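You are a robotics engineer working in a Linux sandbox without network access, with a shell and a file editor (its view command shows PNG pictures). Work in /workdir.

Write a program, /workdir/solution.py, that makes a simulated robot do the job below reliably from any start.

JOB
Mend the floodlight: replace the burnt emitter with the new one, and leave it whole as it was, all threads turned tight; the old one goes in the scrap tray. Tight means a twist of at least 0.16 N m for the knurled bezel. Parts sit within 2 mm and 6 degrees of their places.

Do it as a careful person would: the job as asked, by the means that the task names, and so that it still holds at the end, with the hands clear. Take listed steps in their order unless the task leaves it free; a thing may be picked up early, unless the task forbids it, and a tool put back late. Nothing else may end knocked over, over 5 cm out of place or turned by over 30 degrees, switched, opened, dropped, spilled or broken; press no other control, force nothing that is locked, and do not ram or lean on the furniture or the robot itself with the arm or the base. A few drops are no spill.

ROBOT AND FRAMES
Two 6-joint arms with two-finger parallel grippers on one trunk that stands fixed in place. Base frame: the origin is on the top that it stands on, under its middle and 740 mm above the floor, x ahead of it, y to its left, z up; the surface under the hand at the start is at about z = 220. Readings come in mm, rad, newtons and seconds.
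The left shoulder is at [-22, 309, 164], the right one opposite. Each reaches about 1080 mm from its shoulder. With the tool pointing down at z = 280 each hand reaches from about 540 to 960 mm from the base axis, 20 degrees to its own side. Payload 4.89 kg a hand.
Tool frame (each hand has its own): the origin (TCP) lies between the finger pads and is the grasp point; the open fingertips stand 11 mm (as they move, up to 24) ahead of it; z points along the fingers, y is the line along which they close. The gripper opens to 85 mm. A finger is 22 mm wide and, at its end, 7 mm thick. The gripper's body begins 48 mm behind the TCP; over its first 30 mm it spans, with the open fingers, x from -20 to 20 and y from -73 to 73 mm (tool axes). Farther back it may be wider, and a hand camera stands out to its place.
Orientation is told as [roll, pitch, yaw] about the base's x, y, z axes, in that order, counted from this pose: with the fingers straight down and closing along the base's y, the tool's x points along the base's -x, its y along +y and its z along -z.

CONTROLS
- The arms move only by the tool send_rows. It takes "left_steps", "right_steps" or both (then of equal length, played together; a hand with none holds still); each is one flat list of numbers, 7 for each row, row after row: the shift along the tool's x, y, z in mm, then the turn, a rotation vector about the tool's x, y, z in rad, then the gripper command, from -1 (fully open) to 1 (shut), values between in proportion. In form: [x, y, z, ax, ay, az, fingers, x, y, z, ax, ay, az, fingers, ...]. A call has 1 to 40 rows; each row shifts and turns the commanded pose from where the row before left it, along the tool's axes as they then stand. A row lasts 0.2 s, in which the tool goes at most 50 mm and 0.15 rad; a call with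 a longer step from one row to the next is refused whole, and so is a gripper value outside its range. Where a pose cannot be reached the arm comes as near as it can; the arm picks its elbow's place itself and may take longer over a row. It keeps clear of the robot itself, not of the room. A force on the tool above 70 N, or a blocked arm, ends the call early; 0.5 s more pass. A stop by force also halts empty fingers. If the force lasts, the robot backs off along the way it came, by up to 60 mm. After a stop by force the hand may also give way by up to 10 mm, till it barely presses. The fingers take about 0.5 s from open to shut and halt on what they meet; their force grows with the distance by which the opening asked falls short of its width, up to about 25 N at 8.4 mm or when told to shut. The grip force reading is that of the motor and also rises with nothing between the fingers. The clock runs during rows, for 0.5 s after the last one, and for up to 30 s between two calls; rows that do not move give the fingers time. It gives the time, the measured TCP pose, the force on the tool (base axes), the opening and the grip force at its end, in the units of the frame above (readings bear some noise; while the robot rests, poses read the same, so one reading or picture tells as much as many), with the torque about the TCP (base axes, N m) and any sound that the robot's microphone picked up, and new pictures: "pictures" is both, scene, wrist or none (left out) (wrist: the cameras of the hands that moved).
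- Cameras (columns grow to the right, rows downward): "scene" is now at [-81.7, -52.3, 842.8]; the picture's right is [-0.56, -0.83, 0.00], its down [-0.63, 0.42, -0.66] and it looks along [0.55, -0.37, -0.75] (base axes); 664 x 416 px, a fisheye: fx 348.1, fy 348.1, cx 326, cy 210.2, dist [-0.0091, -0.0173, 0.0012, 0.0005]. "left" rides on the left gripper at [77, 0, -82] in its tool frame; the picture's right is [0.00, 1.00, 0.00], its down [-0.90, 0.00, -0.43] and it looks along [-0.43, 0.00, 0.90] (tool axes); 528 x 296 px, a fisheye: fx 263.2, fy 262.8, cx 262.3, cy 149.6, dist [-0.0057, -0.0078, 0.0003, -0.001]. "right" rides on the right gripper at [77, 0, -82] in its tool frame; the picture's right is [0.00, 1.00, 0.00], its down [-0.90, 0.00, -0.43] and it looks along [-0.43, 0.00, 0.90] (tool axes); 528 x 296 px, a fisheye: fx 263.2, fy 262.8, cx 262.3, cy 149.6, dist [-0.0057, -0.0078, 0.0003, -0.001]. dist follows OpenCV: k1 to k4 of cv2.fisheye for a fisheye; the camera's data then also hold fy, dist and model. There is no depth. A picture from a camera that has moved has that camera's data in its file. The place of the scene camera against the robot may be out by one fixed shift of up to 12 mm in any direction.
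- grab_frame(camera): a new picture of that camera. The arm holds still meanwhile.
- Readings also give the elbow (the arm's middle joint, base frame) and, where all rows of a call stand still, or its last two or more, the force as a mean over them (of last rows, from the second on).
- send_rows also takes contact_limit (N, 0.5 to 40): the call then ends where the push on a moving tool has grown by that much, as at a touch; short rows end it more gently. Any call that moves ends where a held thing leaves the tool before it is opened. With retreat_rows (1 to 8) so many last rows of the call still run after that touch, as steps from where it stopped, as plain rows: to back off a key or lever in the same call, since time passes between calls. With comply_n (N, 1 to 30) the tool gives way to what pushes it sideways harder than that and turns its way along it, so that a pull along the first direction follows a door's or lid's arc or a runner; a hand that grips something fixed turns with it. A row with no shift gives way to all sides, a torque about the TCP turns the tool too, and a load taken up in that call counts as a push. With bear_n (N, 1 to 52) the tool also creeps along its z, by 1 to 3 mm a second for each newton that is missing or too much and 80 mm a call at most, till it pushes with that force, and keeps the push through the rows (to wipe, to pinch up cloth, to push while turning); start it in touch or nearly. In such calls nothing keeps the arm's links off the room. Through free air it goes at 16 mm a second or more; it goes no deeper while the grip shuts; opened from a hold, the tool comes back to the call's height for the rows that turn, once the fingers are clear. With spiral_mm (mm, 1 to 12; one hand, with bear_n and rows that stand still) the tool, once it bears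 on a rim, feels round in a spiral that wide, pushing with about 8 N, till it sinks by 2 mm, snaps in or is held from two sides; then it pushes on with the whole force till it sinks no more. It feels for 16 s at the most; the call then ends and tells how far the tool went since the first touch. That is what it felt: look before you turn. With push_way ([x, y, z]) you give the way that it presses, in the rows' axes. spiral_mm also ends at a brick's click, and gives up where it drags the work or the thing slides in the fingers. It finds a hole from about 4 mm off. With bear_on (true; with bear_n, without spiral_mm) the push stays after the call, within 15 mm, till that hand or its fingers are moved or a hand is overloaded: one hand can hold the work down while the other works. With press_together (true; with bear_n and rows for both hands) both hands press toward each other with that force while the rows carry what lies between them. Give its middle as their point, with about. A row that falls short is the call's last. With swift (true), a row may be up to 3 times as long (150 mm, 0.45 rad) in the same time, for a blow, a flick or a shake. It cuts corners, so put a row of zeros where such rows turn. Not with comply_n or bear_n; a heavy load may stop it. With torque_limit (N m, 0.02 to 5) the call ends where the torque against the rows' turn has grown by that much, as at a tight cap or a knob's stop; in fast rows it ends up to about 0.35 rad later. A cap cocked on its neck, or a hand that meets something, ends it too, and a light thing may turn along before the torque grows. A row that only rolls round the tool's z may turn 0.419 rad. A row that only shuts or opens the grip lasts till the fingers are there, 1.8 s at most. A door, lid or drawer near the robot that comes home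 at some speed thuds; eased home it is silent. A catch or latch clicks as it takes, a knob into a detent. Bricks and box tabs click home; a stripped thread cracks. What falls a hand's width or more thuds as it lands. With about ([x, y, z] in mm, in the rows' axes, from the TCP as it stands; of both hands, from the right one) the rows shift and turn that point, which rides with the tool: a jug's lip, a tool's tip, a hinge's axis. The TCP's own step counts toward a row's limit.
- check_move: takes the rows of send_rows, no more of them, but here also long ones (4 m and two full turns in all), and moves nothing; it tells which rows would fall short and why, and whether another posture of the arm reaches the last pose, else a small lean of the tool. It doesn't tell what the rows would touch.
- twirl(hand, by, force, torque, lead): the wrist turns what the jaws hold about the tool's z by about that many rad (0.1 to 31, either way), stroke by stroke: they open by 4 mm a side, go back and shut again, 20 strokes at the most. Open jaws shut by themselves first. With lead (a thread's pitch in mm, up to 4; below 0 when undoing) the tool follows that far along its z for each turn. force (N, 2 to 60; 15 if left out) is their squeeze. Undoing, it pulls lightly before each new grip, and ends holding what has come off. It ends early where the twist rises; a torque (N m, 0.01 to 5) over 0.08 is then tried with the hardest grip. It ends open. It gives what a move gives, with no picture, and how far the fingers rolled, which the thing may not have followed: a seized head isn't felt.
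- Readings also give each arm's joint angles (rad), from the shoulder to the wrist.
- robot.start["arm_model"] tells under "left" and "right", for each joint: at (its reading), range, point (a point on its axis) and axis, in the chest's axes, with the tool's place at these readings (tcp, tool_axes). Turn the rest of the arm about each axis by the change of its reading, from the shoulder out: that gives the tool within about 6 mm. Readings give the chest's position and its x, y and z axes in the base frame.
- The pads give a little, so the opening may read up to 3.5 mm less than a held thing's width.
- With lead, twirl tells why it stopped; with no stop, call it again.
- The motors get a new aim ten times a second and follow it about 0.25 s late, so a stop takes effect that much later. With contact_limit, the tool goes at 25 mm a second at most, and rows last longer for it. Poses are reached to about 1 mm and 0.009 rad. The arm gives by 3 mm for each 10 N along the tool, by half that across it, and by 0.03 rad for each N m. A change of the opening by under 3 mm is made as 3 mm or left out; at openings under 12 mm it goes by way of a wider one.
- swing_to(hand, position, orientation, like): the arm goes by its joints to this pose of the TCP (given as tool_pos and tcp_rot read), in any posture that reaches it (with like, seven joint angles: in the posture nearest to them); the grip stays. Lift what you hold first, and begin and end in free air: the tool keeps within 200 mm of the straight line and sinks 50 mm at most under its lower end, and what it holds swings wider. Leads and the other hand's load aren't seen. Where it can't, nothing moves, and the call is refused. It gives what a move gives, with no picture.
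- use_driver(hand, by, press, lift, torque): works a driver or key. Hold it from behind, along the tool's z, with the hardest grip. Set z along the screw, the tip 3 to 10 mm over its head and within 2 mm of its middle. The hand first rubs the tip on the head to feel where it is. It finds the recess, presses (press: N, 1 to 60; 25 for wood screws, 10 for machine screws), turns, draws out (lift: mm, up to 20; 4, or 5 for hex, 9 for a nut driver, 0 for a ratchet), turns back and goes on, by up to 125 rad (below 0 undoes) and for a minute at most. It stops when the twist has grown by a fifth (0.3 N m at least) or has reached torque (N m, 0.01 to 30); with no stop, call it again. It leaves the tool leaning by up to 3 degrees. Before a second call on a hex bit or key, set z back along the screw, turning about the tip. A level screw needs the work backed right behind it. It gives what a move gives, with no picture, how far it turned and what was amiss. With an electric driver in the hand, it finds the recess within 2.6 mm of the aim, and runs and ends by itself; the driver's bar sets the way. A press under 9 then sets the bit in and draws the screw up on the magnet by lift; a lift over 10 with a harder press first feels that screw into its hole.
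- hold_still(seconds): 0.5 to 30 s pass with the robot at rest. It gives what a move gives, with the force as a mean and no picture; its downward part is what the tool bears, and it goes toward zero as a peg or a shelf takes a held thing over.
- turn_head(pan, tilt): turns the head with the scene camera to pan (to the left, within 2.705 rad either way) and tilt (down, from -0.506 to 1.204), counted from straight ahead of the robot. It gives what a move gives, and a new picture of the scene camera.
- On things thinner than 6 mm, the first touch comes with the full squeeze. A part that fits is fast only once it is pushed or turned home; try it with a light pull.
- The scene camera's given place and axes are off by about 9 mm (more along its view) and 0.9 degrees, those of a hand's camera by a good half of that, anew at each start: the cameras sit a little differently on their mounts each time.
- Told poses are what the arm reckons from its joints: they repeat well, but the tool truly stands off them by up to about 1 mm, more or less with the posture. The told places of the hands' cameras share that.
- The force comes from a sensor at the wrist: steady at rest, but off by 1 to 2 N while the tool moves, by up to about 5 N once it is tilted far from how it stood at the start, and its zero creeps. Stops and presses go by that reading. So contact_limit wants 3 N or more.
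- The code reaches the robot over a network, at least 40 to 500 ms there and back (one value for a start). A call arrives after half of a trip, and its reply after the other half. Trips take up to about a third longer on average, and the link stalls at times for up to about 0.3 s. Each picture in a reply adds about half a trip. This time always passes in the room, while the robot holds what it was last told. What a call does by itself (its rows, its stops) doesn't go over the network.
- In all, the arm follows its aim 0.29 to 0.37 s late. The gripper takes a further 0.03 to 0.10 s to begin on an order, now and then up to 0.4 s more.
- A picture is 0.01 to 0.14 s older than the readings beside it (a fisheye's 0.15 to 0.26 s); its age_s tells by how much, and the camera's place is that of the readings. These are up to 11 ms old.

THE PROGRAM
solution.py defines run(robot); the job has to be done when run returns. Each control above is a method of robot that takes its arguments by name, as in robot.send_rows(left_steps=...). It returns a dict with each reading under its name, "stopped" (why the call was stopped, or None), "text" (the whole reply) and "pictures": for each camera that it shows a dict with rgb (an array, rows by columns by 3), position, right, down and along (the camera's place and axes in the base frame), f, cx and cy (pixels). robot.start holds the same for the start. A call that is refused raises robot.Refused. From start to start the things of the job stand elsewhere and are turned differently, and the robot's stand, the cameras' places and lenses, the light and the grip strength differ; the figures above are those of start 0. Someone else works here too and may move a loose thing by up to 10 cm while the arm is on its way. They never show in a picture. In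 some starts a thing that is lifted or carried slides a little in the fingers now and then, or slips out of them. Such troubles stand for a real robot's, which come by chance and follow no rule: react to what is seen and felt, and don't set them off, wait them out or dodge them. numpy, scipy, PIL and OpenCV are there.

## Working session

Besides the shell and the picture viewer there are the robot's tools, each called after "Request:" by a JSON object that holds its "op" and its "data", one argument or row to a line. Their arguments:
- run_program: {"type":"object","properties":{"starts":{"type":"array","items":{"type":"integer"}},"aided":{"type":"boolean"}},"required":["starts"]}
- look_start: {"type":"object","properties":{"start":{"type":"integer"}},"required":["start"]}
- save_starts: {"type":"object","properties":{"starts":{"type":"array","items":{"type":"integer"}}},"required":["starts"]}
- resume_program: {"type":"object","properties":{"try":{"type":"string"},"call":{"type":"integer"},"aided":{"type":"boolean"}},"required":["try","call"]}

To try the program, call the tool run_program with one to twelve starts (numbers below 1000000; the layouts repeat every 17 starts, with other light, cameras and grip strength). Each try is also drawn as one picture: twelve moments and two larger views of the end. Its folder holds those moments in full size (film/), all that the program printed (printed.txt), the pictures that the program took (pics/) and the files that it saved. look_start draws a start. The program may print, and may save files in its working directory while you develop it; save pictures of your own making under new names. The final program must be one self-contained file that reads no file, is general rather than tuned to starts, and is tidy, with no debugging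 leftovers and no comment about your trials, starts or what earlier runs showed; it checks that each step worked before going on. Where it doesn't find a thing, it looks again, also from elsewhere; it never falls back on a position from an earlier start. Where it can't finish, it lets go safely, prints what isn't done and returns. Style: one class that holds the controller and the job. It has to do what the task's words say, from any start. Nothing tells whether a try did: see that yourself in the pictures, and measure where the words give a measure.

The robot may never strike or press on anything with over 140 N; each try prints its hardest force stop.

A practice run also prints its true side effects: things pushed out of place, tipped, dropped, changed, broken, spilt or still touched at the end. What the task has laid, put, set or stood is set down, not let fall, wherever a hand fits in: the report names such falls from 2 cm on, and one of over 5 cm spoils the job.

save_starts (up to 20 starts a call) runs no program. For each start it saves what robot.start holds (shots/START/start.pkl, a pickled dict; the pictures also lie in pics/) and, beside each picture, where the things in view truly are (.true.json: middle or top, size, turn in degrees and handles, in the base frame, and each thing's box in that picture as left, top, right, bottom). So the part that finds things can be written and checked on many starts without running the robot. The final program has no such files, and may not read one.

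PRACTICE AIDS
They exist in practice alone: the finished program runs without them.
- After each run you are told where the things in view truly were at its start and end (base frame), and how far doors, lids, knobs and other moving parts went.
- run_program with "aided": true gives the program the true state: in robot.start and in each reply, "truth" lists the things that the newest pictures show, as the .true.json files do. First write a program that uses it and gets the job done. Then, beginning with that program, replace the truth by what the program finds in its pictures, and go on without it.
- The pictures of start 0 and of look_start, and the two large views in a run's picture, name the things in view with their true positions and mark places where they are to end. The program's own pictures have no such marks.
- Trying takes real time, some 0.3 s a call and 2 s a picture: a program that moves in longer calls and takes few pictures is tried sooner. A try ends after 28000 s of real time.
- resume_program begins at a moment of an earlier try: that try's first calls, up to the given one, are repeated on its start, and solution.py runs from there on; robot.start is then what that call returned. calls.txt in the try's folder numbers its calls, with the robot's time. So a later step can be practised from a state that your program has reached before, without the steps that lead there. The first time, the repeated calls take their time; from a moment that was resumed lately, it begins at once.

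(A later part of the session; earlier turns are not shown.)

```bash
cd /workdir; cat src/a_geometry.py src/b_shapes.py src/c_vision.py
```

```text
"""Mends the floodlight with the left arm, guided by the left hand's camera.

Lengths are in mm, angles in rad, forces in N. Poses are 4 x 4 matrices in the base frame.
A part's frame has its origin in the middle of its underside, z along its axis and x along
the line through the two pins.
"""

from collections import namedtuple
from itertools import product

import cv2
import numpy as np
from scipy import ndimage
from scipy.optimize import least_squares
from scipy.spatial.transform import Rotation

# ---------------------------------------------------------------------------- poses

DOWN = np.diag([-1.0, 1.0, -1.0, 1.0])
WRIST_MIDDLE = -1.4  # the yaw in the middle of the left wrist's range over the bench
PITCHES = (-0.5, 1.12)  # between these the camera and the wrist stay clear of the bench


def rigid(position=(0, 0, 0), turn=(0, 0, 0)):
    pose = np.eye(4)
    pose[:3, :3] = Rotation.from_rotvec(turn).as_matrix()
    pose[:3, 3] = position
    return pose


def standing(x, y, z, yaw=0.0):
    return rigid((x, y, z), (0, 0, yaw))


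def hand_at(x, y, z, yaw, pitch=0.0):
    """A tool pose with the fingers down; a positive pitch raises the camera's side."""
    return standing(x, y, z, yaw) @ rigid(turn=(0, pitch, 0)) @ DOWN


def raised(pose, height):
    return rigid((0, 0, height)) @ pose


def backed(tool, gap):
    """The tool pose, drawn back along the fingers."""
    return tool @ rigid((0, 0, -gap))


def inverse(pose):
    return np.linalg.inv(pose)


def apply(pose, points):
    return np.asarray(points) @ pose[:3, :3].T + pose[:3, 3]


def turn_of(pose):
    return Rotation.from_matrix(pose[:3, :3]).as_rotvec()


def wrap(angle, period=2 * np.pi):
    return (angle + period / 2) % period - period / 2


def yaw_of(pose):
    return np.arctan2(pose[1, 0] - pose[0, 1], pose[0, 0] + pose[1, 1])


def tilt_of(pose):
    return np.arccos(np.clip(pose[2, 2], -1, 1))


def apart(a, b):
    """The level distance between two poses."""
    return np.linalg.norm(a[:2, 3] - b[:2, 3])


def tool_numbers(tool):
    """A tool pose as position, lean and yaw, which blend without winding up the wrist."""
    yaw = WRIST_MIDDLE + wrap(yaw_of(tool @ DOWN) - WRIST_MIDDLE)
    lean = turn_of(tool @ DOWN @ standing(0, 0, 0, -yaw))
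    return np.array([*tool[:3, 3], *lean[:2], yaw])


def tool_from(numbers):
    return rigid(numbers[:3], (*numbers[3:5], 0)) @ hand_at(0, 0, 0, numbers[5])


def levelled(tool):
    """The tool pose with its fingers turned straight down."""
    return tool_from(tool_numbers(tool) * (1, 1, 1, 0, 0, 1))


def pitch_of(up):
    """The tool's pitch at which this direction in the tool's frame points up."""
    return np.arctan2(up[0], -up[2])


def between(start, goal, step, angle):
    """The tool poses after start up to goal, at most a step and an angle from each other."""
    a, b = tool_numbers(start), tool_numbers(goal)
    count = int(max(np.linalg.norm((b - a)[:3]) / step, np.linalg.norm((b - a)[3:]) / angle)) + 1
    return [tool_from(numbers) for numbers in np.linspace(a, b, count + 1)[1:]]


def rows_through(poses):
    """The shift and turn from each pose to the next, along the tool's axes."""
    steps = [inverse(a) @ b for a, b in zip(poses, poses[1:])]
    return [[*step[:3, 3], *turn_of(step)] for step in steps]


# ---------------------------------------------------------------------------- shapes

# edges: rows of point and direction. solids: upright tubes (x, y, inner, outer, bottom, top)
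# that hide edges; their outlines count as edges too.
Shape = namedtuple("Shape", "edges solids")


def circle(radius, z, x=0.0, y=0.0):
    angles = np.linspace(0, 2 * np.pi, int(10 + 2.6 * radius), endpoint=False)
    cos, sin, zero = np.cos(angles), np.sin(angles), 0 * angles
    return np.column_stack([x + radius * cos, y + radius * sin, z + zero, -sin, cos, zero])


def line(start, end, gap=2.0):
    along = np.subtract(end, start)
    length = np.linalg.norm(along)
    count = int(length / gap) + 1
    points = start + np.outer((np.arange(count) + 0.5) / count, along)
    return np.column_stack([points, np.tile(along / length, (count, 1))])


def rectangle(x0, x1, y0, y1, z):
    corners = [(x0, y0, z), (x1, y0, z), (x1, y1, z), (x0, y1, z)]
    return np.vstack([line(corners[i - 1], corners[i]) for i in range(4)])


def stacked(*layers):
    """One shape made of (shape, height) pairs."""
    return Shape(np.vstack([shape.edges + (0, 0, z, 0, 0, 0) for shape, z in layers]),
                 np.vstack([shape.solids + (0, 0, 0, 0, z, z) for shape, z in layers]))


PINS = [(17.0, 0.0), (-17.0, 0.0)]
LEDS = list(product((9.55, -9.55), repeat=2))
ORANGE_CHIP = (-4.0, 19.3, 3.6)

HOUSING_SHAPE = Shape(
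    np.vstack([rectangle(-32.8, 32.8, -27.8, 27.8, 1.5),
               rectangle(30.5, 32.5, -10.5, 10.5, 40), rectangle(-32.5, -30.5, -10.5, 10.5, 40),
               circle(29, 53), circle(25.1, 64), circle(19.5, 69.5),
               *[circle(1.35, 77.2, *pin) for pin in PINS]]),
    np.array([(0, 0, 0, 29, 6, 53), (0, 0, 0, 25.1, 53, 64), (0, 0, 0, 19.5, 64, 69.5),
              *[(*pin, 0, 1.35, 69.5, 77.2) for pin in PINS]]))
EMITTER_SHAPE = Shape(
    np.vstack([circle(23, 3), circle(23, 0), circle(3.9, 15), *[circle(3.55, 3.4, *led) for led in LEDS],
               *[circle(1.9, z, *pin) for pin in PINS for z in (0, 3)]]),
    np.array([(0, 0, 0, 23, 0, 3), (0, 0, 0, 3.9, 3, 15)]))
LENS_SHAPE = Shape(
    np.vstack([circle(24, 11), circle(24, 0), circle(4.6, 11), circle(4.6, 0),
               *[circle(1.9, 11, *pin) for pin in PINS], *[circle(7.75, 11, *led) for led in LEDS]]),
    np.array([(0, 0, 0, 24, 0, 11)]))
BEZEL_SHAPE = Shape(
    np.vstack([circle(22, 31.5), circle(29.7, 31.5), circle(29.7, 0), circle(26, 0)]),
    np.array([(0, 0, 26, 29.7, 0, 28), (0, 0, 22, 29.7, 28, 31.5)]))

# seat: the height of its underside on the housing. width: where the fingers take it from above.
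# depth: the TCP's height over its underside in that grip. waist: the height of a grip across its rim.
Part = namedtuple("Part", "name radius height seat width depth waist")
HOUSING = Part("housing", 44, 78, 0, 0, 0, 0)
BURNT = Part("burnt emitter", 23, 15, 69.5, 8, 29, 1.5)
NEW = Part("new emitter", 23, 15, 69.5, 8, 29, 1.5)
LENS = Part("lens plate", 24, 11, 72.5, 48, 23, 5.5)
BEZEL = Part("bezel", 30, 32, 56, 60, 28, 22)
SHAPES = {HOUSING: HOUSING_SHAPE, BURNT: EMITTER_SHAPE, NEW: EMITTER_SHAPE,
          LENS: LENS_SHAPE, BEZEL: BEZEL_SHAPE}


def visible_edges(shape, eye):
    """The edges and outlines of a shape that show from a point in its frame."""
    edges = [shape.edges]
    for x, y, _, radius, bottom, top in shape.solids:
        way = np.arctan2(eye[1] - y, eye[0] - x)
        spread = np.arccos(min(radius / (np.hypot(eye[0] - x, eye[1] - y) + 1e-6), 1))
        if spread > 0.5 and top - bottom > 5:
            for angle in (way - spread, way + spread):
                foot = (x + radius * np.cos(angle), y + radius * np.sin(angle))
                edges.append(line((*foot, bottom), (*foot, top), 3.0 if radius > 5 else 1.3))
    edges = np.vstack(edges)
    points, rays = edges[:, :3], eye - edges[:, :3] + 1e-9
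    hidden = np.zeros(len(edges), bool)
    for x, y, inner, outer, bottom, top in shape.solids:
        ends = (np.array([[bottom + 0.3], [top - 0.3]]) - points[:, 2]) / rays[:, 2]
        first, last = np.maximum(ends.min(0), 0), np.minimum(ends.max(0), 1)
        offset, level = points[:, :2] - (x, y), rays[:, :2]
        nearest = np.clip(-(offset * level).sum(1) / (level * level).sum(1), first, last)
        radii = np.linalg.norm(offset + np.array([nearest, first, last])[..., None] * level, axis=2)
        hidden |= (last > first) & (radii[0] < outer - 0.3) & (radii[1:].max(0) > inner + 0.3)
    return edges[~hidden]


def fingertip(opening):
    """How far the fingertips stand ahead of the TCP."""
    return np.sqrt(57 ** 2 - (opening / 2 - 6) ** 2) - 33


def box(xs, ys, zs):
    return np.array(list(product(*[np.linspace(*ends, 4) for ends in (xs, ys, zs)])))


def finger_boxes(opening):
    tip, half = fingertip(opening), opening / 2
    boxes = [box((-11, 11), (half, half + 8), (tip - 38, tip)),
             box((-11, 11), (half + 2, half + 17), (tip - 50, tip - 22)),
             box((-16, 16), (half, half + 32), (-70, tip - 46))]
    return boxes + [points * (1, -1, 1) for points in boxes]


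def hand_points(opening):
    palm, camera = box((-38, 38), (-45, 45), (-150, -75)), box((45, 100), (-45, 45), (-110, -62))
    return np.vstack(finger_boxes(opening) + [palm, camera])


def wrist_points(tool, arm_base):
    """Points around the three joints of the wrist, in the base frame."""
    joint = apply(tool, (0, 0, -242))
    x, y = joint[:2] - arm_base[:2]
    bearing = np.arctan2(y, x) + 134 / np.hypot(x, y)
    axle = np.array([-np.sin(bearing), np.cos(bearing), 0])
    link = np.cross(axle, tool[:3, 2])
    link *= 100 / np.linalg.norm(link)
    return np.vstack([joint + offset + box(*3 * [(-50, 50)]) for offset in (0, link, link + 127 * axle)])


def body_points(part):
    return SHAPES[part].edges[::2, :3]


def middle_of(part, pose):
    return apply(pose, (0, 0, part.height / 2))


def resting(part, pose, place):
    """The part turned as in that pose, with its middle over the place and its lowest point on it."""
    lowest = apply(pose, body_points(part))[:, 2].min()
    return rigid(place - np.array([*middle_of(part, pose)[:2], lowest])) @ pose


# ---------------------------------------------------------------------------- vision

# camera: its pose (x right, y down, z along). lines: the direction of the edge at each pixel,
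# as a doubled angle. clear: 1 at the pixels that the hand doesn't cover.
View = namedtuple("View", "camera optics image lines clear")


def project(view, points):
    local = (points - view.camera[:3, 3]) @ view.camera[:3, :3]
    across = np.hypot(local[..., 0], local[..., 1]) + 1e-9
    angle = np.arctan2(across, local[..., 2])
    focal, centre, distortion = view.optics
    bent = angle * np.polyval([*distortion[::-1], 1], np.minimum(angle, 1.5) ** 2)
    return local[..., :2] * (bent / across)[..., None] * focal + centre


def pixel_rates(view, points):
    """How the pixel of each point moves with it, per mm along the base's axes."""
    return np.stack([project(view, points + 0.5 * way) - project(view, points - 0.5 * way)
                     for way in np.eye(3)], axis=-1)


def sample(image, pixels):
    pixels = pixels.astype(np.float32)
    return cv2.remap(image, pixels[..., 0], pixels[..., 1], cv2.INTER_LINEAR)


def faint(colours):
    """The contrast per pixel that grain and soft shadows reach at these colours."""
    return 3.0 + 0.025 * colours.mean(-1)


def edge_directions(image):
    down, right = np.gradient(image, axis=(0, 1))
    xx, yy, xy = (right * right).sum(-1), (down * down).sum(-1), (right * down).sum(-1)
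    return np.dstack([xx - yy, 2 * xy]) / (xx + yy + faint(image) ** 2)[..., None]


def make_view(picture, mount):
    camera = np.eye(4)
    camera[:3] = np.column_stack([picture[key] for key in ("right", "down", "along", "position")])
    optics = (np.array([picture["f"], picture.get("fy", picture["f"])]),
              np.array([picture["cx"], picture["cy"]]), list(picture.get("dist", [0])))
    image = cv2.GaussianBlur(picture["rgb"].astype(np.float32), (0, 0), 0.7)
    return View(camera @ mount, optics, image, edge_directions(image), np.ones(image.shape[:2], np.float32))


def remounted(views, mount):
    return [view._replace(camera=view.camera @ mount) for view in views]


def covered(view, clouds, margin=3):
    """The view without its border and without what the hulls of these point clouds hide."""
    free = np.ones_like(view.clear)
    for points in clouds:
        cv2.fillConvexPoly(free, cv2.convexHull(project(view, points).astype(np.int32)), 0)
    free = cv2.erode(free, np.ones((2 * margin + 1, 2 * margin + 1), np.uint8), borderValue=0)
    return view._replace(lines=view.lines * free[..., None], clear=view.clear * free)


def edges_in(view, shape, pose):
    """The points, pixels and pixel normals of the shape's edges that the view should show."""
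    edges = visible_edges(shape, apply(inverse(pose), view.camera[:3, 3]))
    points = apply(pose, edges[:, :3])
    pixels = project(view, points)
    along = project(view, points + 0.1 * edges[:, 3:] @ pose[:3, :3].T) - pixels
    normals = along[:, ::-1] * (1, -1) / (np.linalg.norm(along, axis=1, keepdims=True) + 1e-9)
    shown = sample(view.clear, pixels[None])[0] > 0.99
    return points[shown], pixels[shown], normals[shown]


def doubled(normals):
    return np.column_stack([normals[:, 0] ** 2 - normals[:, 1] ** 2, 2 * normals.prod(1)])


def scores(views, shape, pose, shifts):
    """For each small shift of the pose, how well the pictures bear out the edges (up to 1)."""
    total, count = np.zeros(len(shifts)), 0
    for view in views:
        points, pixels, normals = edges_in(view, shape, pose)
        if len(points):
            moved = pixels + np.einsum("nij,kj->kni", pixel_rates(view, points), shifts)
            total += np.einsum("kni,ni->k", sample(view.lines, moved), doubled(normals))
            count += len(points)
    return total / max(count, 0.4 * len(shape.edges))


def support(views, shape, pose):
    return scores(views, shape, pose, np.zeros((1, 3)))[0]


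def evidence(views, shape, pose):
    """Grows with the length of the edges that the pictures bear out, and shrinks with that of the rest."""
    return (support(views, shape, pose) - 0.25) * sum(len(edges_in(view, shape, pose)[0]) for view in views)


def likeness(views, shape, pose):
    """Like the support, with edges of each direction counting alike, so that no straight line passes."""
    total, count = np.zeros(4), np.full(4, 4.0)
    for view in views:
        _, pixels, normals = edges_in(view, shape, pose)
        if len(pixels):
            ways = (np.arctan2(*normals.T) * 4 / np.pi // 1 % 4).astype(int)
            total += np.bincount(ways, (sample(view.lines, pixels[None])[0] * doubled(normals)).sum(1), 4)
            count += np.bincount(ways, minlength=4)
    return np.sort(total / count)[:2].mean()


def best_poses(views, shape, poses, span, step):
    """Each pose at its best level shift within the span, the best first."""
    ticks = np.arange(-(span // step), span // step + 1) * step
    shifts = np.array(list(product(ticks, ticks, [0])))
    blurred = []
    for view in views:
        blur = 0.5 * step * view.optics[0][0] / np.linalg.norm((view.camera - poses[0])[:3, 3])
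        blurred.append(view._replace(lines=cv2.GaussianBlur(view.lines, (0, 0), blur)))
    table = np.array([scores(blurred, shape, pose, shifts) for pose in poses])
    return [rigid(shifts[table[i].argmax()]) @ poses[i] for i in np.argsort(-table.max(1))]


def edge_offsets(view, pixels, normals, reach):
    """How far along each normal the nearest clear edge lies, and how clear it is."""
    steps = np.arange(-reach - 1, reach + 1.1, 0.25)
    profile = sample(view.image, pixels[:, None] + steps[:, None] * normals[:, None])
    slope = np.linalg.norm(profile[:, 4:] - profile[:, :-4], axis=2)
    before, middle, after, steps = slope[:, :-2], slope[:, 1:-1], slope[:, 2:], steps[3:-3]
    peaks = middle * ((middle >= before) & (middle > after))
    best = np.arange(len(pixels)), (peaks * np.exp(-(steps / reach) ** 2)).argmax(1)
    fine = (before - after)[best] / np.minimum((before + after - 2 * middle)[best], -1e-6)
    contrast = (peaks[best] / (1.5 * faint(profile.mean(1)))) ** 2
    return steps[best[1]] + 0.125 * np.clip(fine, -1, 1), contrast / (1 + contrast)


def fit(views, shape, pose, leeway, mount_leeway=(0, 0), reaches=(4, 3, 2, 2, 1.5, 1.5)):
    """Fits a shape's pose to the edges in the views, and the camera's mount if that has leeway.

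    leeway tells how far the pose may be out: level, in height, in tilt and in yaw;
    mount_leeway in place and in angle. Gives the pose and the correction of the mount.
    """
    spread = np.concatenate([np.repeat(leeway, (2, 1, 2, 1)), np.repeat(mount_leeway, 3)])
    stiffness = 1 / (spread + 1e-6) ** 2
    change, mount = np.zeros(12), np.eye(4)
    for reach in reaches:
        measured = []
        for view in remounted(views, mount):
            points, pixels, normals = edges_in(view, shape, pose)
            if len(points):
                rate = np.einsum("ni,nij->nj", normals, pixel_rates(view, points))
                eye, axes = view.camera[:3, 3], view.camera[:3, :3]
                measured.append(np.column_stack([
                    rate, np.cross(points - pose[:3, 3], rate),
                    -rate @ axes, -np.cross(points - eye, rate) @ axes,
                    *edge_offsets(view, pixels, normals, reach)]))
        if not measured:
            break
        measured = np.vstack(measured)
        rates, offsets, clarity = measured[:, :12], measured[:, 12], measured[:, 13]
        step = np.zeros(12)
        for _ in range(8):
            weighted = rates.T * clarity / (1 + ((offsets - rates @ step) / (0.3 * reach)) ** 2)
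            step = np.linalg.solve(weighted @ rates + np.diag(stiffness),
                                   weighted @ offsets - stiffness * change)
        change += step
        pose = rigid(pose[:3, 3] + step[:3], step[3:6]) @ rigid(turn=turn_of(pose))
        mount = mount @ rigid(step[6:9], step[9:])
    return pose, mount


STANDING = (5, 0.3, 0, 0.2)  # the leeway of a thing that stands flat at a known height
LYING = (5, 5, 0.2, 0.2)  # of a thing in any pose
SEATED = (1, 2, 0.03, 0.05)  # of a part on the housing
HELD = (1.5, 0.2, 0.02, 0.1)  # of a part in the fingers


def spins(pose, count=18):
    return [pose @ standing(0, 0, 0, yaw) for yaw in np.arange(count) * np.pi / count]


def best_fit(views, shape, poses, leeway):
    fitted = [fit(views, shape, pose, leeway)[0] for pose in poses]
    return max(fitted, key=lambda pose: support(views, shape, pose))


def match_standing(views, shape, guess, span):
    """The pose of a shape that stands within the span of the guess, at the guess's height."""
    pose = best_poses(views, shape, spins(guess, 6), span, 3.0)[0]
    return best_fit(views, shape, best_poses(views, shape, spins(pose), 3, 1.5)[:4], STANDING)


def resting_poses(part, place, tilts):
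    """Poses of a part that rests on or just over that point, tilted by these degrees in any direction."""
    poses = []
    for tilt in np.radians(tilts):
        count = int(22 * np.sin(tilt)) + 1
        for way in np.arange(count) * 2 * np.pi / count:
            pose = resting(part, rigid(turn=tilt * np.array([np.cos(way), np.sin(way), 0])), place)
            poses += [raised(pose, gap) for gap in (1, 9, 17)]
    return poses


def match_lying(views, part, place):
    """The pose of a part that lies near the place, any way up, flat or leaning on something."""
    shape = SHAPES[part]
    points, ways = shape.edges[:, :3], shape.edges[:, 3:]
    coaxial = shape._replace(edges=shape.edges[np.abs((points * ways).sum(1)) < 1e-6])
    found = []
    for tilts in ((0, 15, 30), (50, 70, 90, 110, 130), (150, 165, 180)):
        rough = best_poses(views, coaxial, resting_poses(part, place, tilts), 18, 3.0)[:6]
        rough = [fit(views, coaxial, pose, LYING)[0] for pose in rough]
        found += [fit(views, shape, best_poses(views, shape, spins(pose), 0, 2.0)[0], LYING)[0] for pose in rough]
    return max(found, key=lambda pose: evidence(views, shape, pose))


def match_held(view, shape, tool, hold, slides):
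    """The pose of a part in the fingers, which may have slid along them by one of these lengths.

    One view tells little of its distance, so it counts as having slid only where that
    explains why it shows off its place along the tool's x.
    """
    choices = []
    for slide in slides:
        guesses = [backed(tool, -slide) @ hold @ standing(0, 0, 0, yaw) for yaw in (0, -0.12, 0.12)]
        pose = best_fit([view], shape, guesses[:1] + best_poses([view], shape, guesses, 6, 1.5)[:1], HELD)
        doubt = 0.08 * abs((inverse(tool) @ pose - hold)[0, 3]) + 0.08 * (slide != 0)
        choices.append((support([view], shape, pose) - doubt, pose))
    return max(choices, key=lambda choice: choice[0])[1]


def calibrate(views, shape, guess):
    """The correction of the camera's mount that makes all views agree on one standing shape."""
    points = shape.edges[::10, :3]
    seen = []
    for view in views:
        alone = best_poses([view], shape, [guess], 21, 1.5)[0]
        seen.append(project(view, apply(fit([view], shape, alone, (5, 3, 0.02, 0.03))[0], points)))

    def misses(values):
        moved = apply(guess @ standing(*values[6:8], 0, values[8]), points)
        mount = rigid(values[:3], values[3:6] / 100)
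        return np.concatenate([(project(view, moved) - pixels).ravel()
                               for view, pixels in zip(remounted(views, mount), seen)] + [0.3 * values[:6]])

    values = least_squares(misses, np.zeros(9), loss="soft_l1").x
    mount = rigid(values[:3], values[3:6] / 100)
    views = remounted(views, mount)
    pose = match_standing(views, shape, guess @ standing(*values[6:8], 0, values[8]), 3)
    return mount @ fit(views, shape, standing(*pose[:2, 3], 0, yaw_of(pose)), (5, 0, 0, 0.2), (5, 0.02))[1]


def colour_at(views, pose, points):
    """The mean colour at these points of a part, over the views that show them."""
    colours = []
    for view in views:
        pixels = project(view, apply(pose, points))[None]
        colours.append(sample(view.image, pixels)[sample(view.clear, pixels) > 0.99])
    return np.vstack(colours + [np.zeros((1, 3))]).sum(0) / max(sum(map(len, colours)), 1)


def by_its_mark(views, pose):
    """An emitter's pose, half turned if need be, so that its one orange chip lies toward +y."""
    both = [pose, pose @ standing(0, 0, 0, np.pi)]
    return max(both, key=lambda turned: colour_at(views, turned, [ORANGE_CHIP]) @ (1, 0, -1))


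def nearest_half_turn(pose, earlier):
    """Of the two poses that look alike, the one that is turned like the earlier one."""
    return pose if pose[:3, 0] @ earlier[:3, 0] >= 0 else pose @ standing(0, 0, 0, np.pi)


def stub_is_gone(before, after, lens):
    """Whether the emitter's green stub, which shows in the lens plate's middle, stayed behind in a lift."""
    cap = np.vstack([circle(radius, 11.5)[:, :3] for radius in (0.8, 1.8, 2.6)])
    pixels = project(before, apply(fit([before], LENS_SHAPE, lens, HELD)[0], cap))[None]
    first, second = (sample(view.image, pixels).mean((0, 1)) for view in (before, after))
    green, left = np.array([first, second]) @ (-0.5, 1, -0.5)
    return left < min(0.6 * green, green - 2.5) or second[1] + 4 < 0.7 * (first[1] + 4)
```

```bash
cd /workdir; cat src/d_bench.py src/e_motion.py src/f_looking.py
```

```text
# ---------------------------------------------------------------------------- the bench

CELL = 1.5
BENCH = np.stack(np.meshgrid(np.arange(-30, 375, CELL), np.arange(-570, 400, CELL), indexing="ij"), -1)
TRAY_SIZE = np.array([130.0, 100.0])
TRAY_FLOOR, TRAY_RIM = 4.0, 28.0
TRAY_SHAPE = Shape(rectangle(-65, 65, -50, 50, TRAY_RIM), np.zeros((0, 6)))


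def around(place, radius):
    return np.linalg.norm(BENCH - place[:2], axis=2) < radius


def over_tray(tray, places, margin):
    """Which of these level places lie within the tray's rim, widened by the margin."""
    return (np.abs((places - tray[:2, 3]) @ tray[:2, :2]) < TRAY_SIZE / 2 + margin).all(-1)


def from_above(view, z):
    """The picture laid on the level plane at that height, and the cells that it shows well."""
    points = np.dstack([BENCH, np.full(BENCH.shape[:2], z)])
    pixels = project(view, points)
    rays = view.camera[:3, 3] - points
    steep = rays[..., 2] > 0.6 * np.linalg.norm(rays, axis=2)
    return sample(view.image, pixels), steep & (sample(view.clear, pixels) > 0.99)


def tints(colours, bench):
    """Brightness, redness and blueness against the bench's colour, on a log scale."""
    red, green, blue = np.moveaxis(np.log((colours + 6) / (bench + 6)), -1, 0)
    return np.stack([green, red - green, blue - green], -1)


def tint_map(view, z):
    colours, shown = from_above(view, z)
    return tints(colours, np.median(colours[shown], axis=0)), shown


def peaks_of(marks, count):
    """The places where a map of the bench is highest within 15 mm, the highest first."""
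    peaks = np.argwhere(marks == ndimage.maximum_filter(marks, 21))
    return [BENCH[tuple(cell)] for cell in peaks[np.argsort(-marks[tuple(peaks.T)])[:count]]]


def ring_places(views, radii, z, count):
    """The places where circles of these radii at that height show best."""
    ticks = np.arange(-24, 25) * CELL
    x, y = np.meshgrid(ticks, ticks, indexing="ij")
    ring = sum(np.exp(-(np.hypot(x, y) - radius) ** 2 / 4) for radius in radii)
    angle = 2 * np.arctan2(x, y)
    total, seen = 0, 0
    for view in views:
        colours, shown = from_above(view, z)
        lines = edge_directions(colours) * shown[..., None]
        match = sum(cv2.filter2D(lines[..., i], -1, ring * wave(angle) / ring.sum())
                    for i, wave in enumerate((np.cos, np.sin)))
        total, seen = total + shown * ndimage.maximum_filter(match, 5), seen + shown
    return peaks_of(ndimage.gaussian_filter(total / (seen + 0.3), 1.5), count)


def blob_places(views, z, count):
    """The places where something of a part's size is darker or greyer than what lies around it."""
    total, seen = 0, 0
    for view in views:
        tint, shown = tint_map(view, z)
        total, seen = total + shown * np.maximum(tint @ (-0.2, -1, 1), 0), seen + shown
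    odd = total / (seen + 0.3)
    return peaks_of(ndimage.gaussian_filter(odd, 9) - ndimage.gaussian_filter(odd, 20), count)


def clutter_map(views):
    """The cells that no view shows as bare bench."""
    bare = np.zeros(BENCH.shape[:2], bool)
    for view in views:
        colours, shown = from_above(view, 0)
        tint = ndimage.gaussian_filter(tint_map(view, 0)[0], (1, 1, 0))
        edges = np.linalg.norm(edge_directions(cv2.GaussianBlur(colours, (0, 0), 0.8)), axis=2) > 0.6
        odd = edges | (np.linalg.norm(tint[..., 1:], axis=2) > 0.13) | (tint[..., 0] < -0.8)
        bare |= ndimage.binary_opening(shown & ~odd, np.ones((7, 7)))
    return ~ndimage.binary_opening(bare, np.ones((11, 11)))


def find_tray(views):
    """The pose of the red tray, with x along its length, or None."""
    votes, seen = 0, 0
    for view in views:
        tint, shown = tint_map(view, TRAY_RIM)
        votes, seen = votes + (shown & (tint[..., 1] > 0.45)), seen + shown
    red = ndimage.binary_opening(votes > 0.6 * seen, np.ones((3, 3)))
    labels, count = ndimage.label(red)
    if count:
        cells = BENCH[labels == 1 + np.bincount(labels[red] - 1).argmax()]
        middle, size, degrees = cv2.minAreaRect(cells.astype(np.float32))
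        if np.abs(np.sort(size)[::-1] - TRAY_SIZE).max() < 18:
            guess = standing(*middle, 0, np.radians(degrees + 90 * (size[0] < size[1])))
            return fit(views, TRAY_SHAPE, best_poses(views, TRAY_SHAPE, [guess], 9, 1.5)[0], STANDING)[0]
    return None


def is_bare(view, place):
    """Whether the view shows no edge on the bench around the place."""
    colours, shown = from_above(view, 0)
    edges = np.linalg.norm(edge_directions(colours), axis=2) > 0.75
    return (edges & ndimage.binary_erosion(shown, iterations=3) & around(place, 42)).sum() < 15


# ---------------------------------------------------------------------------- the robot

YAWS = np.arange(-3.7, 1.25, 0.35)  # those of the left tool that keep its wrist off its ends
STILL = [[0.0] * 6]
WORK_LOOSE = [[0, 0, push, 0, 0, turn] for push, turn in
              [(2, 0), (2, 0), (0, 0), (0, 0.06), (0, -0.06), (0, -0.06), (0, 0.06), (-4, 0), (0, 0)]]
TRAVEL_HEIGHT = 98.0  # of the hand's lowest point, which takes it over the floodlight
CLUTTER_HEIGHT = 30.0
GAP = 15.0  # how much wider than a part the fingers open
UPRIGHT = 0.6  # the greatest tilt of a part that is taken from above
RIM_OPENING = 43.0  # sets both fingertips on the bezel's rim
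THREAD_LEAD = 1.5 / (2 * np.pi)
TIGHT = 0.3  # N m at the wrist, which also bears the friction under the fingertips' press


class FloodlightRepair:
    """The controller of the arms and the job that it does with them.

    A step that goes wrong raises RuntimeError; it is then begun anew from what the camera sees.
    """

    def __init__(self, robot):
        self.robot = robot
        self.reading = robot.start
        self.grip = -1.0
        self.mount = np.eye(4)  # the hand camera's true pose against its told one
        self.held = None  # the part in the fingers
        self.hold = None  # its pose in the tool's frame
        self.poses = {}  # where each part was seen last
        self.stack = {part: part.seat for part in (BURNT, LENS, BEZEL)}  # heights on the housing
        self.emitter_turn = 0.0  # how the emitter was turned on the housing
        self.tray = None
        self.clutter = np.zeros(BENCH.shape[:2], bool)
        self.free_yaws = None  # the housing's place, and the span of tool yaws free over it
        self.rim_level = None  # the TCP's height with the fingertips on the tight bezel

    # ------------------------------------------------------------------------ moving

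    def tool(self, hand="left"):
        turn = Rotation.from_euler("xyz", self.reading[hand + "_tcp_rot"]).as_rotvec()
        return rigid(self.reading[hand + "_tool_pos"], turn) @ DOWN

    def yaw(self):
        return tool_numbers(self.tool())[5]

    def opening(self):
        return self.reading["left_width"]

    def holds_upright(self):
        return tilt_of(DOWN @ self.hold) < 0.2

    def arm_base(self, hand):
        return np.add(self.robot.start["arm_model"][hand]["point"][0], self.reading["chest position"])

    def steps(self, rows):
        return [float(value) for row in rows for value in (*row, self.grip)]

    def send(self, rows, **options):
        """Plays rows with the left hand, and tells why they were stopped, if they were."""
        self.reading = self.robot.send_rows(left_steps=self.steps(rows), **options)
        stopped = self.reading["stopped"]
        if self.held and (self.opening() < 0.5 * self.held.width or "left the tool" in (stopped or "")):
            part, self.held = self.held, None
            self.poses[part] = self.tool() @ self.hold
            raise RuntimeError(f"the {part.name} slipped out of the fingers")
        return stopped

    def follow(self, goals, step=35.0, **options):
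        """Moves through the poses. With a contact_limit it tells whether a touch ended that."""
        poses = [self.tool()]
        for goal in goals:
            if np.abs(tool_numbers(goal) - tool_numbers(poses[-1])).max() > 0.02:
                poses += between(poses[-1], goal, min(step, 20.0) if self.held else step, 0.13)
        for first in range(1, len(poses), 38):
            stopped = self.send(rows_through([self.tool()] + poses[first:first + 38]) + 2 * STILL, **options)
            if stopped and "contact_limit" in options:
                return True
            if stopped:
                raise RuntimeError(f"the arm was stopped ({stopped})")
        if np.linalg.norm((self.tool() - goals[-1])[:3, 3]) > 6:
            raise RuntimeError("the arm fell short of a pose")
        return False

    def close_in(self, goal, gaps):
        """Comes down along the fingers to the last gap before the goal; tells of a touch.

        Each stop scatters a little, so each stage takes back less of the miss than the one before.
        """
        for stage, gap in enumerate(gaps):
            miss = tool_numbers(self.tool()) - tool_numbers(backed(goal, -(inverse(goal) @ self.tool())[2, 3]))
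            aim = tool_from(tool_numbers(backed(goal, gap)) + miss * stage / (stage + 1.5))
            if self.follow([aim], step=5.0, contact_limit=5):
                return True
        return False

    def touch_down(self, goal):
        """Goes down gently till the hand's load bears; tells how high over the goal that was."""
        depth = self.tool()[2, 3] - goal[2, 3] + 10
        if not self.follow([raised(self.tool(), -depth)], step=0.8, contact_limit=3.5):
            raise RuntimeError("nothing bears where something should")
        return self.tool()[2, 3] - goal[2, 3]

    def set_opening(self, opening):
        if abs(self.grip - (1 - 2 * opening / 85)) > 0.01:
            self.grip = 1 - 2 * opening / 85
            self.send(STILL)

    def rise(self):
        self.follow([self.lifted(self.tool()), self.lifted(levelled(self.lifted(self.tool())))])

    def park_right_arm(self):
        """Folds the right arm away behind its base, with its shoulder turned from the bench."""
        x, y, _, _, _, yaw = tool_numbers(self.tool())
        self.follow([hand_at(x, y, 380, yaw), hand_at(330, 150, 380, yaw)])
        base, start = self.arm_base("right"), self.tool("right")
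        bearing = np.arctan2(start[1, 3] - base[1], start[0, 3] - base[0])
        goals = [raised(start, max(400 - start[2, 3], 0))]
        for angle in np.linspace(bearing, 3.0, 32):
            goals.append(hand_at(base[0] + 270 * np.cos(angle), base[1] + 270 * np.sin(angle), 450,
                                 angle - bearing + yaw_of(start @ DOWN)))
        poses = [start]
        for goal in goals:
            count = int(np.linalg.norm((goal - poses[-1])[:3, 3]) / 40) + 1
            poses += [rigid(place, turn_of(goal))
                      for place in np.linspace(poses[-1][:3, 3], goal[:3, 3], count + 1)[1:]]
        for first in range(1, len(poses), 40):
            rows = rows_through([self.tool("right")] + poses[first:first + 40])
            self.reading = self.robot.send_rows(right_steps=self.steps(rows))
            if self.reading["stopped"]:
                raise RuntimeError("the right arm was stopped")

    # ------------------------------------------------------------------------ planning

    def lifted(self, tool):
        """The tool pose, raised if need be so that the hand and its load can travel."""
        points = hand_points(self.opening())
        if self.held:
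            points = np.vstack([points, apply(self.hold, body_points(self.held))])
        return raised(tool, max(TRAVEL_HEIGHT - apply(tool, points)[:, 2].min(), 0))

    def obstacles(self, spared):
        """What stands on the bench, as rows of x, y, radius and height."""
        rows = [(0, 0, 60, 900)] + [(*self.arm_base(hand)[:2], 85, 260) for hand in ("left", "right")]
        clutter = self.clutter.copy()
        if self.tray is not None:
            clutter &= ~over_tray(self.tray, BENCH, 10)
            rows += [(x, y, 4, z) for x, y, z in apply(self.tray, TRAY_SHAPE.edges[::3, :3])]
        for part, pose in self.poses.items():
            if part is HOUSING and not (spared in self.poses and apart(self.poses[spared], pose) < 35):
                rows += [(*pose[:2, 3], 44, 42), (*pose[:2, 3], 30, 92)]
            if part is self.held or part in self.stack:
                continue
            middle = middle_of(part, pose)
            if part in (spared, HOUSING):
                clutter &= ~around(middle, part.radius + 8)
            else:
                rows.append((*middle[:2], part.radius + 3, apply(pose, body_points(part))[:, 2].max()))
        cells = BENCH[::4, ::4][clutter[::4, ::4]]
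        return np.vstack([rows, np.column_stack([cells, np.tile((4, CLUTTER_HEIGHT), (len(cells), 1))])])

    def room(self, tool, opening, obstacles):
        """How far the hand there stays from things, the leaflets and the cabinet, up to 15 mm."""
        points = apply(tool, hand_points(opening))
        if tilt_of(tool @ DOWN) > UPRIGHT:
            points = np.vstack([points, wrist_points(tool, self.arm_base("left"))])
        reach = np.linalg.norm(points[:, :2] - tool[:2, 3], axis=1).max() + 15
        near = obstacles[(np.linalg.norm(obstacles[:, :2] - tool[:2, 3], axis=1) < obstacles[:, 2] + reach)
                         & (obstacles[:, 3] > points[:, 2].min() - 15)]
        beside = np.linalg.norm(points[:, None, :2] - near[:, :2], axis=2) - near[:, 2]
        things = np.maximum(beside, points[:, 2:] - near[:, 3]).min(initial=15)
        leaflets = (0.58 * points[:, 2] - 0.81 * (points[:, 0] - 350)).min()
        return min(things, leaflets, points[:, 1].min() - BENCH[0, 0, 1], 15 + 8 * points[:, 2].min())

    def reachable(self, goals):
        poses = [self.tool()]
        for goal in goals:
            poses += between(poses[-1], goal, 120, 0.45)
        reply = self.robot.check_move(left_steps=self.steps(rows_through(poses)[:40]))
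        return not any("short" in key for key in reply)

    def route(self, poses):
        """A way over the bench to the first pose, from which the arm reaches the others, or None."""
        up, over = self.lifted(self.tool()), self.lifted(levelled(poses[0]))
        down = [over, self.lifted(poses[0]), poses[0]]
        open_air = [tool_from([235, np.clip(y, -200, 100), max(z, 140), 0, 0, yaw])
                    for _, y, z, _, _, yaw in map(tool_numbers, (up, over))]
        for way in ([up, *down], [up, *open_air, *down]):
            if self.reachable(way + poses[1:]):
                return way
        return None

    def go_to_best(self, options):
        """Of (cost, poses) options, goes to the start of the cheapest in reach, and gives its poses."""
        for _, poses in sorted(options, key=lambda option: option[0])[:60]:
            way = self.route(poses)
            if way:
                self.follow(way)
                return poses
        raise RuntimeError("the place is out of reach")

    def housing_yaws(self):
        """The ends of the widest span of yaws through which the tool can turn on the housing."""
        housing = self.poses[HOUSING]
        if self.free_yaws is None or apart(self.free_yaws[0], housing) > 10:
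            free = [self.route([hand_at(*housing[:2, 3], z, yaw) for z in (145, 85)]) is not None
                    for yaw in YAWS]
            spans, count = ndimage.label(free)
            if not count:
                raise RuntimeError("the floodlight is out of reach")
            widest = YAWS[spans == 1 + np.bincount(spans)[1:].argmax()]
            self.free_yaws = housing, (widest[0], widest[-1])
        return self.free_yaws[1]

    # ------------------------------------------------------------------------ looking

    def look(self):
        picture = self.robot.grab_frame(camera="left")["pictures"]["left"]
        fingers = [apply(self.tool(), points) for points in finger_boxes(self.opening())]
        return covered(make_view(picture, self.mount), fingers)

    def measure_hold(self, slides):
        """Measures how an upright part sits in the fingers, and gives the view of it."""
        view, shape = self.look(), SHAPES[self.held]
        if self.holds_upright():
            pose = match_held(view, shape, self.tool(), self.hold, slides)
            if support([view], shape, pose) > 0.25:
                self.hold = inverse(self.tool()) @ pose
        return view

    def look_past_load(self):
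        view = self.measure_hold(range(-3, 11))
        return covered(view, [apply(self.tool() @ self.hold, body_points(self.held))])

    def views_of(self, place, count, height=125.0):
        """Views of a place from above, each from another side."""
        self.rise()
        self.set_opening(85)
        views, obstacles = [], self.obstacles(None)
        for _ in range(count):
            options = []
            for yaw, shift in product(YAWS, [(0, 0), (-35, 0), (-20, 55), (-20, -55), (35, 0)]):
                pose = hand_at(*place[:2], height, yaw) @ rigid((*shift, 0))
                eye = apply(pose, (77, 0, -82))
                base = min([np.linalg.norm(eye - view.camera[:3, 3]) for view in views] + [110])
                options.append((5 * abs(yaw - self.yaw()) + 0.3 * np.hypot(*shift) - base
                                - 3 * self.room(pose, 85, obstacles), [pose]))
            self.go_to_best(options)
            views.append(self.look())
        return views

    def survey(self, elsewhere=False):
        """Views of the whole bench from high up; they renew its clutter's map and the tray's pose."""
        self.rise()
        self.set_opening(85)
        stops = [(235, y, 290, -np.pi) for y in (90, -110, -310)]
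        if elsewhere:
            stops = [(x, y, 260, -1.57) for y in (-300, -130, 40, 200) for x in (150, 260)]
        views = []
        for stop in sorted(stops, key=lambda stop: abs(stop[1] - np.sign(self.tool()[1, 3] + 110) * 500)):
            way = self.route([hand_at(*stop)])
            if way:
                self.follow(way)
                views.append(self.look())
        if not views:
            raise RuntimeError("the hand can't get over the bench")
        self.chart(views)
        return views

    def chart(self, views):
        self.clutter, self.tray = clutter_map(views), find_tray(views)

    def housing_shape(self):
        return stacked((HOUSING_SHAPE, 0), *[(SHAPES[part], z) for part, z in self.stack.items()])

    def find_floodlight(self):
        """Finds the whole floodlight, and calibrates the hand camera's mount on it."""
        shape = self.housing_shape()
        for elsewhere in (False, True):
            overview = self.survey(elsewhere)
            for place in ring_places(overview, (22, 29.7), 87.5, 3):
                views = self.views_of(place, 1, 220)
                guess = match_standing(views, shape, standing(*place, 0), 27)
                if support(views, shape, guess) < 0.4:
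                    continue
                self.poses[HOUSING] = guess
                views += self.views_of(guess[:2, 3], 5, 135)
                correction = calibrate(views, shape, guess)
                views = remounted(views, correction)
                pose = match_standing(views, shape, guess, 15)
                if min(support([view], shape, pose) for view in views) > 0.45:
                    self.mount = self.mount @ correction
                    self.poses[HOUSING] = pose
                    self.chart(remounted(overview, correction))
                    return
        raise RuntimeError("the floodlight isn't to be seen")

    def housing_in(self, views, span):
        """Fits the housing near its last place; tells whether the views bear that out."""
        shape, earlier = self.housing_shape(), self.poses[HOUSING]
        pose = fit(views, shape, earlier, STANDING)[0]
        if span:
            pose = best_fit(views, shape, [pose, match_standing(views, shape, earlier, span)], STANDING)
        if min(support([view], shape, pose) for view in views) < 0.33:
            return False
        self.poses[HOUSING] = nearest_half_turn(standing(*pose[:2, 3], 0, yaw_of(pose)), earlier)
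        return True

    def locate_housing(self):
        """Looks at the housing, wherever it stands now, and gives the views of it."""
        for place in self.places_for(HOUSING):
            views = self.views_of(place, 2, 135)
            earlier = self.poses[HOUSING]
            self.poses[HOUSING] = standing(*place[:2], 0, yaw_of(earlier))
            if self.housing_in(views, 18):
                return views
            self.poses[HOUSING] = earlier
        raise RuntimeError("the housing isn't to be seen")

    def without_others(self, views, part, on_housing=False):
        """The views with the other known things blanked out, since they look much like the part."""
        clouds = [apply(pose, body_points(other)) for other, pose in self.poses.items()
                  if other not in (part, HOUSING) and other not in self.stack]
        if not on_housing:
            clouds.append(apply(self.poses[HOUSING], self.housing_shape().edges[::2, :3]))
        return [covered(view, clouds) for view in views]

    def match_loose(self, views, part, place):
        """(likeness, pose) of a loose part near the place, on the bench or dropped on the housing."""
        choices = []
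        for floor in (0, part.seat):
            if not floor or np.linalg.norm(place[:2] - self.poses[HOUSING][:2, 3]) < 40:
                shown = self.without_others(views, part, on_housing=floor > 0)
                pose = match_lying(shown, part, (*place[:2], floor))
                sunk = apply(pose, body_points(part))[:, 2].min() < floor - 4
                choices.append((0 if sunk else likeness(shown, SHAPES[part], pose), pose))
        return max(choices, key=lambda choice: choice[0])

    def places_for(self, part):
        """Yields where a part may be: where it was last, then what surveys of the bench suggest."""
        if part in self.poses:
            yield middle_of(part, self.poses[part])
        for elsewhere in (False, True):
            views = self.survey(elsewhere)
            if part is HOUSING:
                shape = self.housing_shape()
                poses = [match_standing(views, shape, standing(*place, 0), 15)
                         for place in ring_places(views, (25, 29), 75 if BEZEL in self.stack else 62, 8)]
                choices = [(support(views, shape, pose), pose) for pose in poses]
            else:
                shown = self.without_others(views, part)
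                places = ring_places(shown, (part.radius,), part.height / 2, 5)
                if part in self.poses:
                    last = self.poses[part][:2, 3]
                    places += sorted(blob_places(shown, 20, 14), key=lambda place: np.linalg.norm(place - last))[:4]
                    places.append(self.poses[HOUSING][:2, 3])
                choices = [self.match_loose(views, part, place) for place in places]
            for _, pose in sorted(choices, key=lambda choice: -choice[0])[:3]:
                yield middle_of(part, pose)

    def locate(self, part):
        """Looks at a part, wherever it is now, and gives its pose."""
        if part in self.stack:
            views = self.locate_housing()
            pose = fit(views, SHAPES[part], raised(self.poses[HOUSING], self.stack[part]), SEATED)[0]
            if support(views, SHAPES[part], pose) > 0.3:
                if part is BURNT:
                    pose = by_its_mark(views, pose)
                    self.emitter_turn = np.pi * (pose[:3, 0] @ self.poses[HOUSING][:3, 0] < 0)
                self.poses[part] = pose
                return pose
            del self.stack[part]
        for place in self.places_for(part):
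            views = self.views_of(place, 2, 125 + 25 * (place[2] > 50))
            mark, pose = self.match_loose(views, part, place)
            if mark > 0.45:
                if part is NEW:
                    pose = by_its_mark(views, pose)
                elif part in self.poses:
                    pose = nearest_half_turn(pose, self.poses[part])
                self.poses[part] = pose
                return pose
        raise RuntimeError(f"the {part.name} isn't to be seen")

    def locate_tray(self):
        for elsewhere in (False, True):
            self.survey(elsewhere)
            if self.tray is not None:
                return
        raise RuntimeError("the scrap tray isn't to be seen")
```

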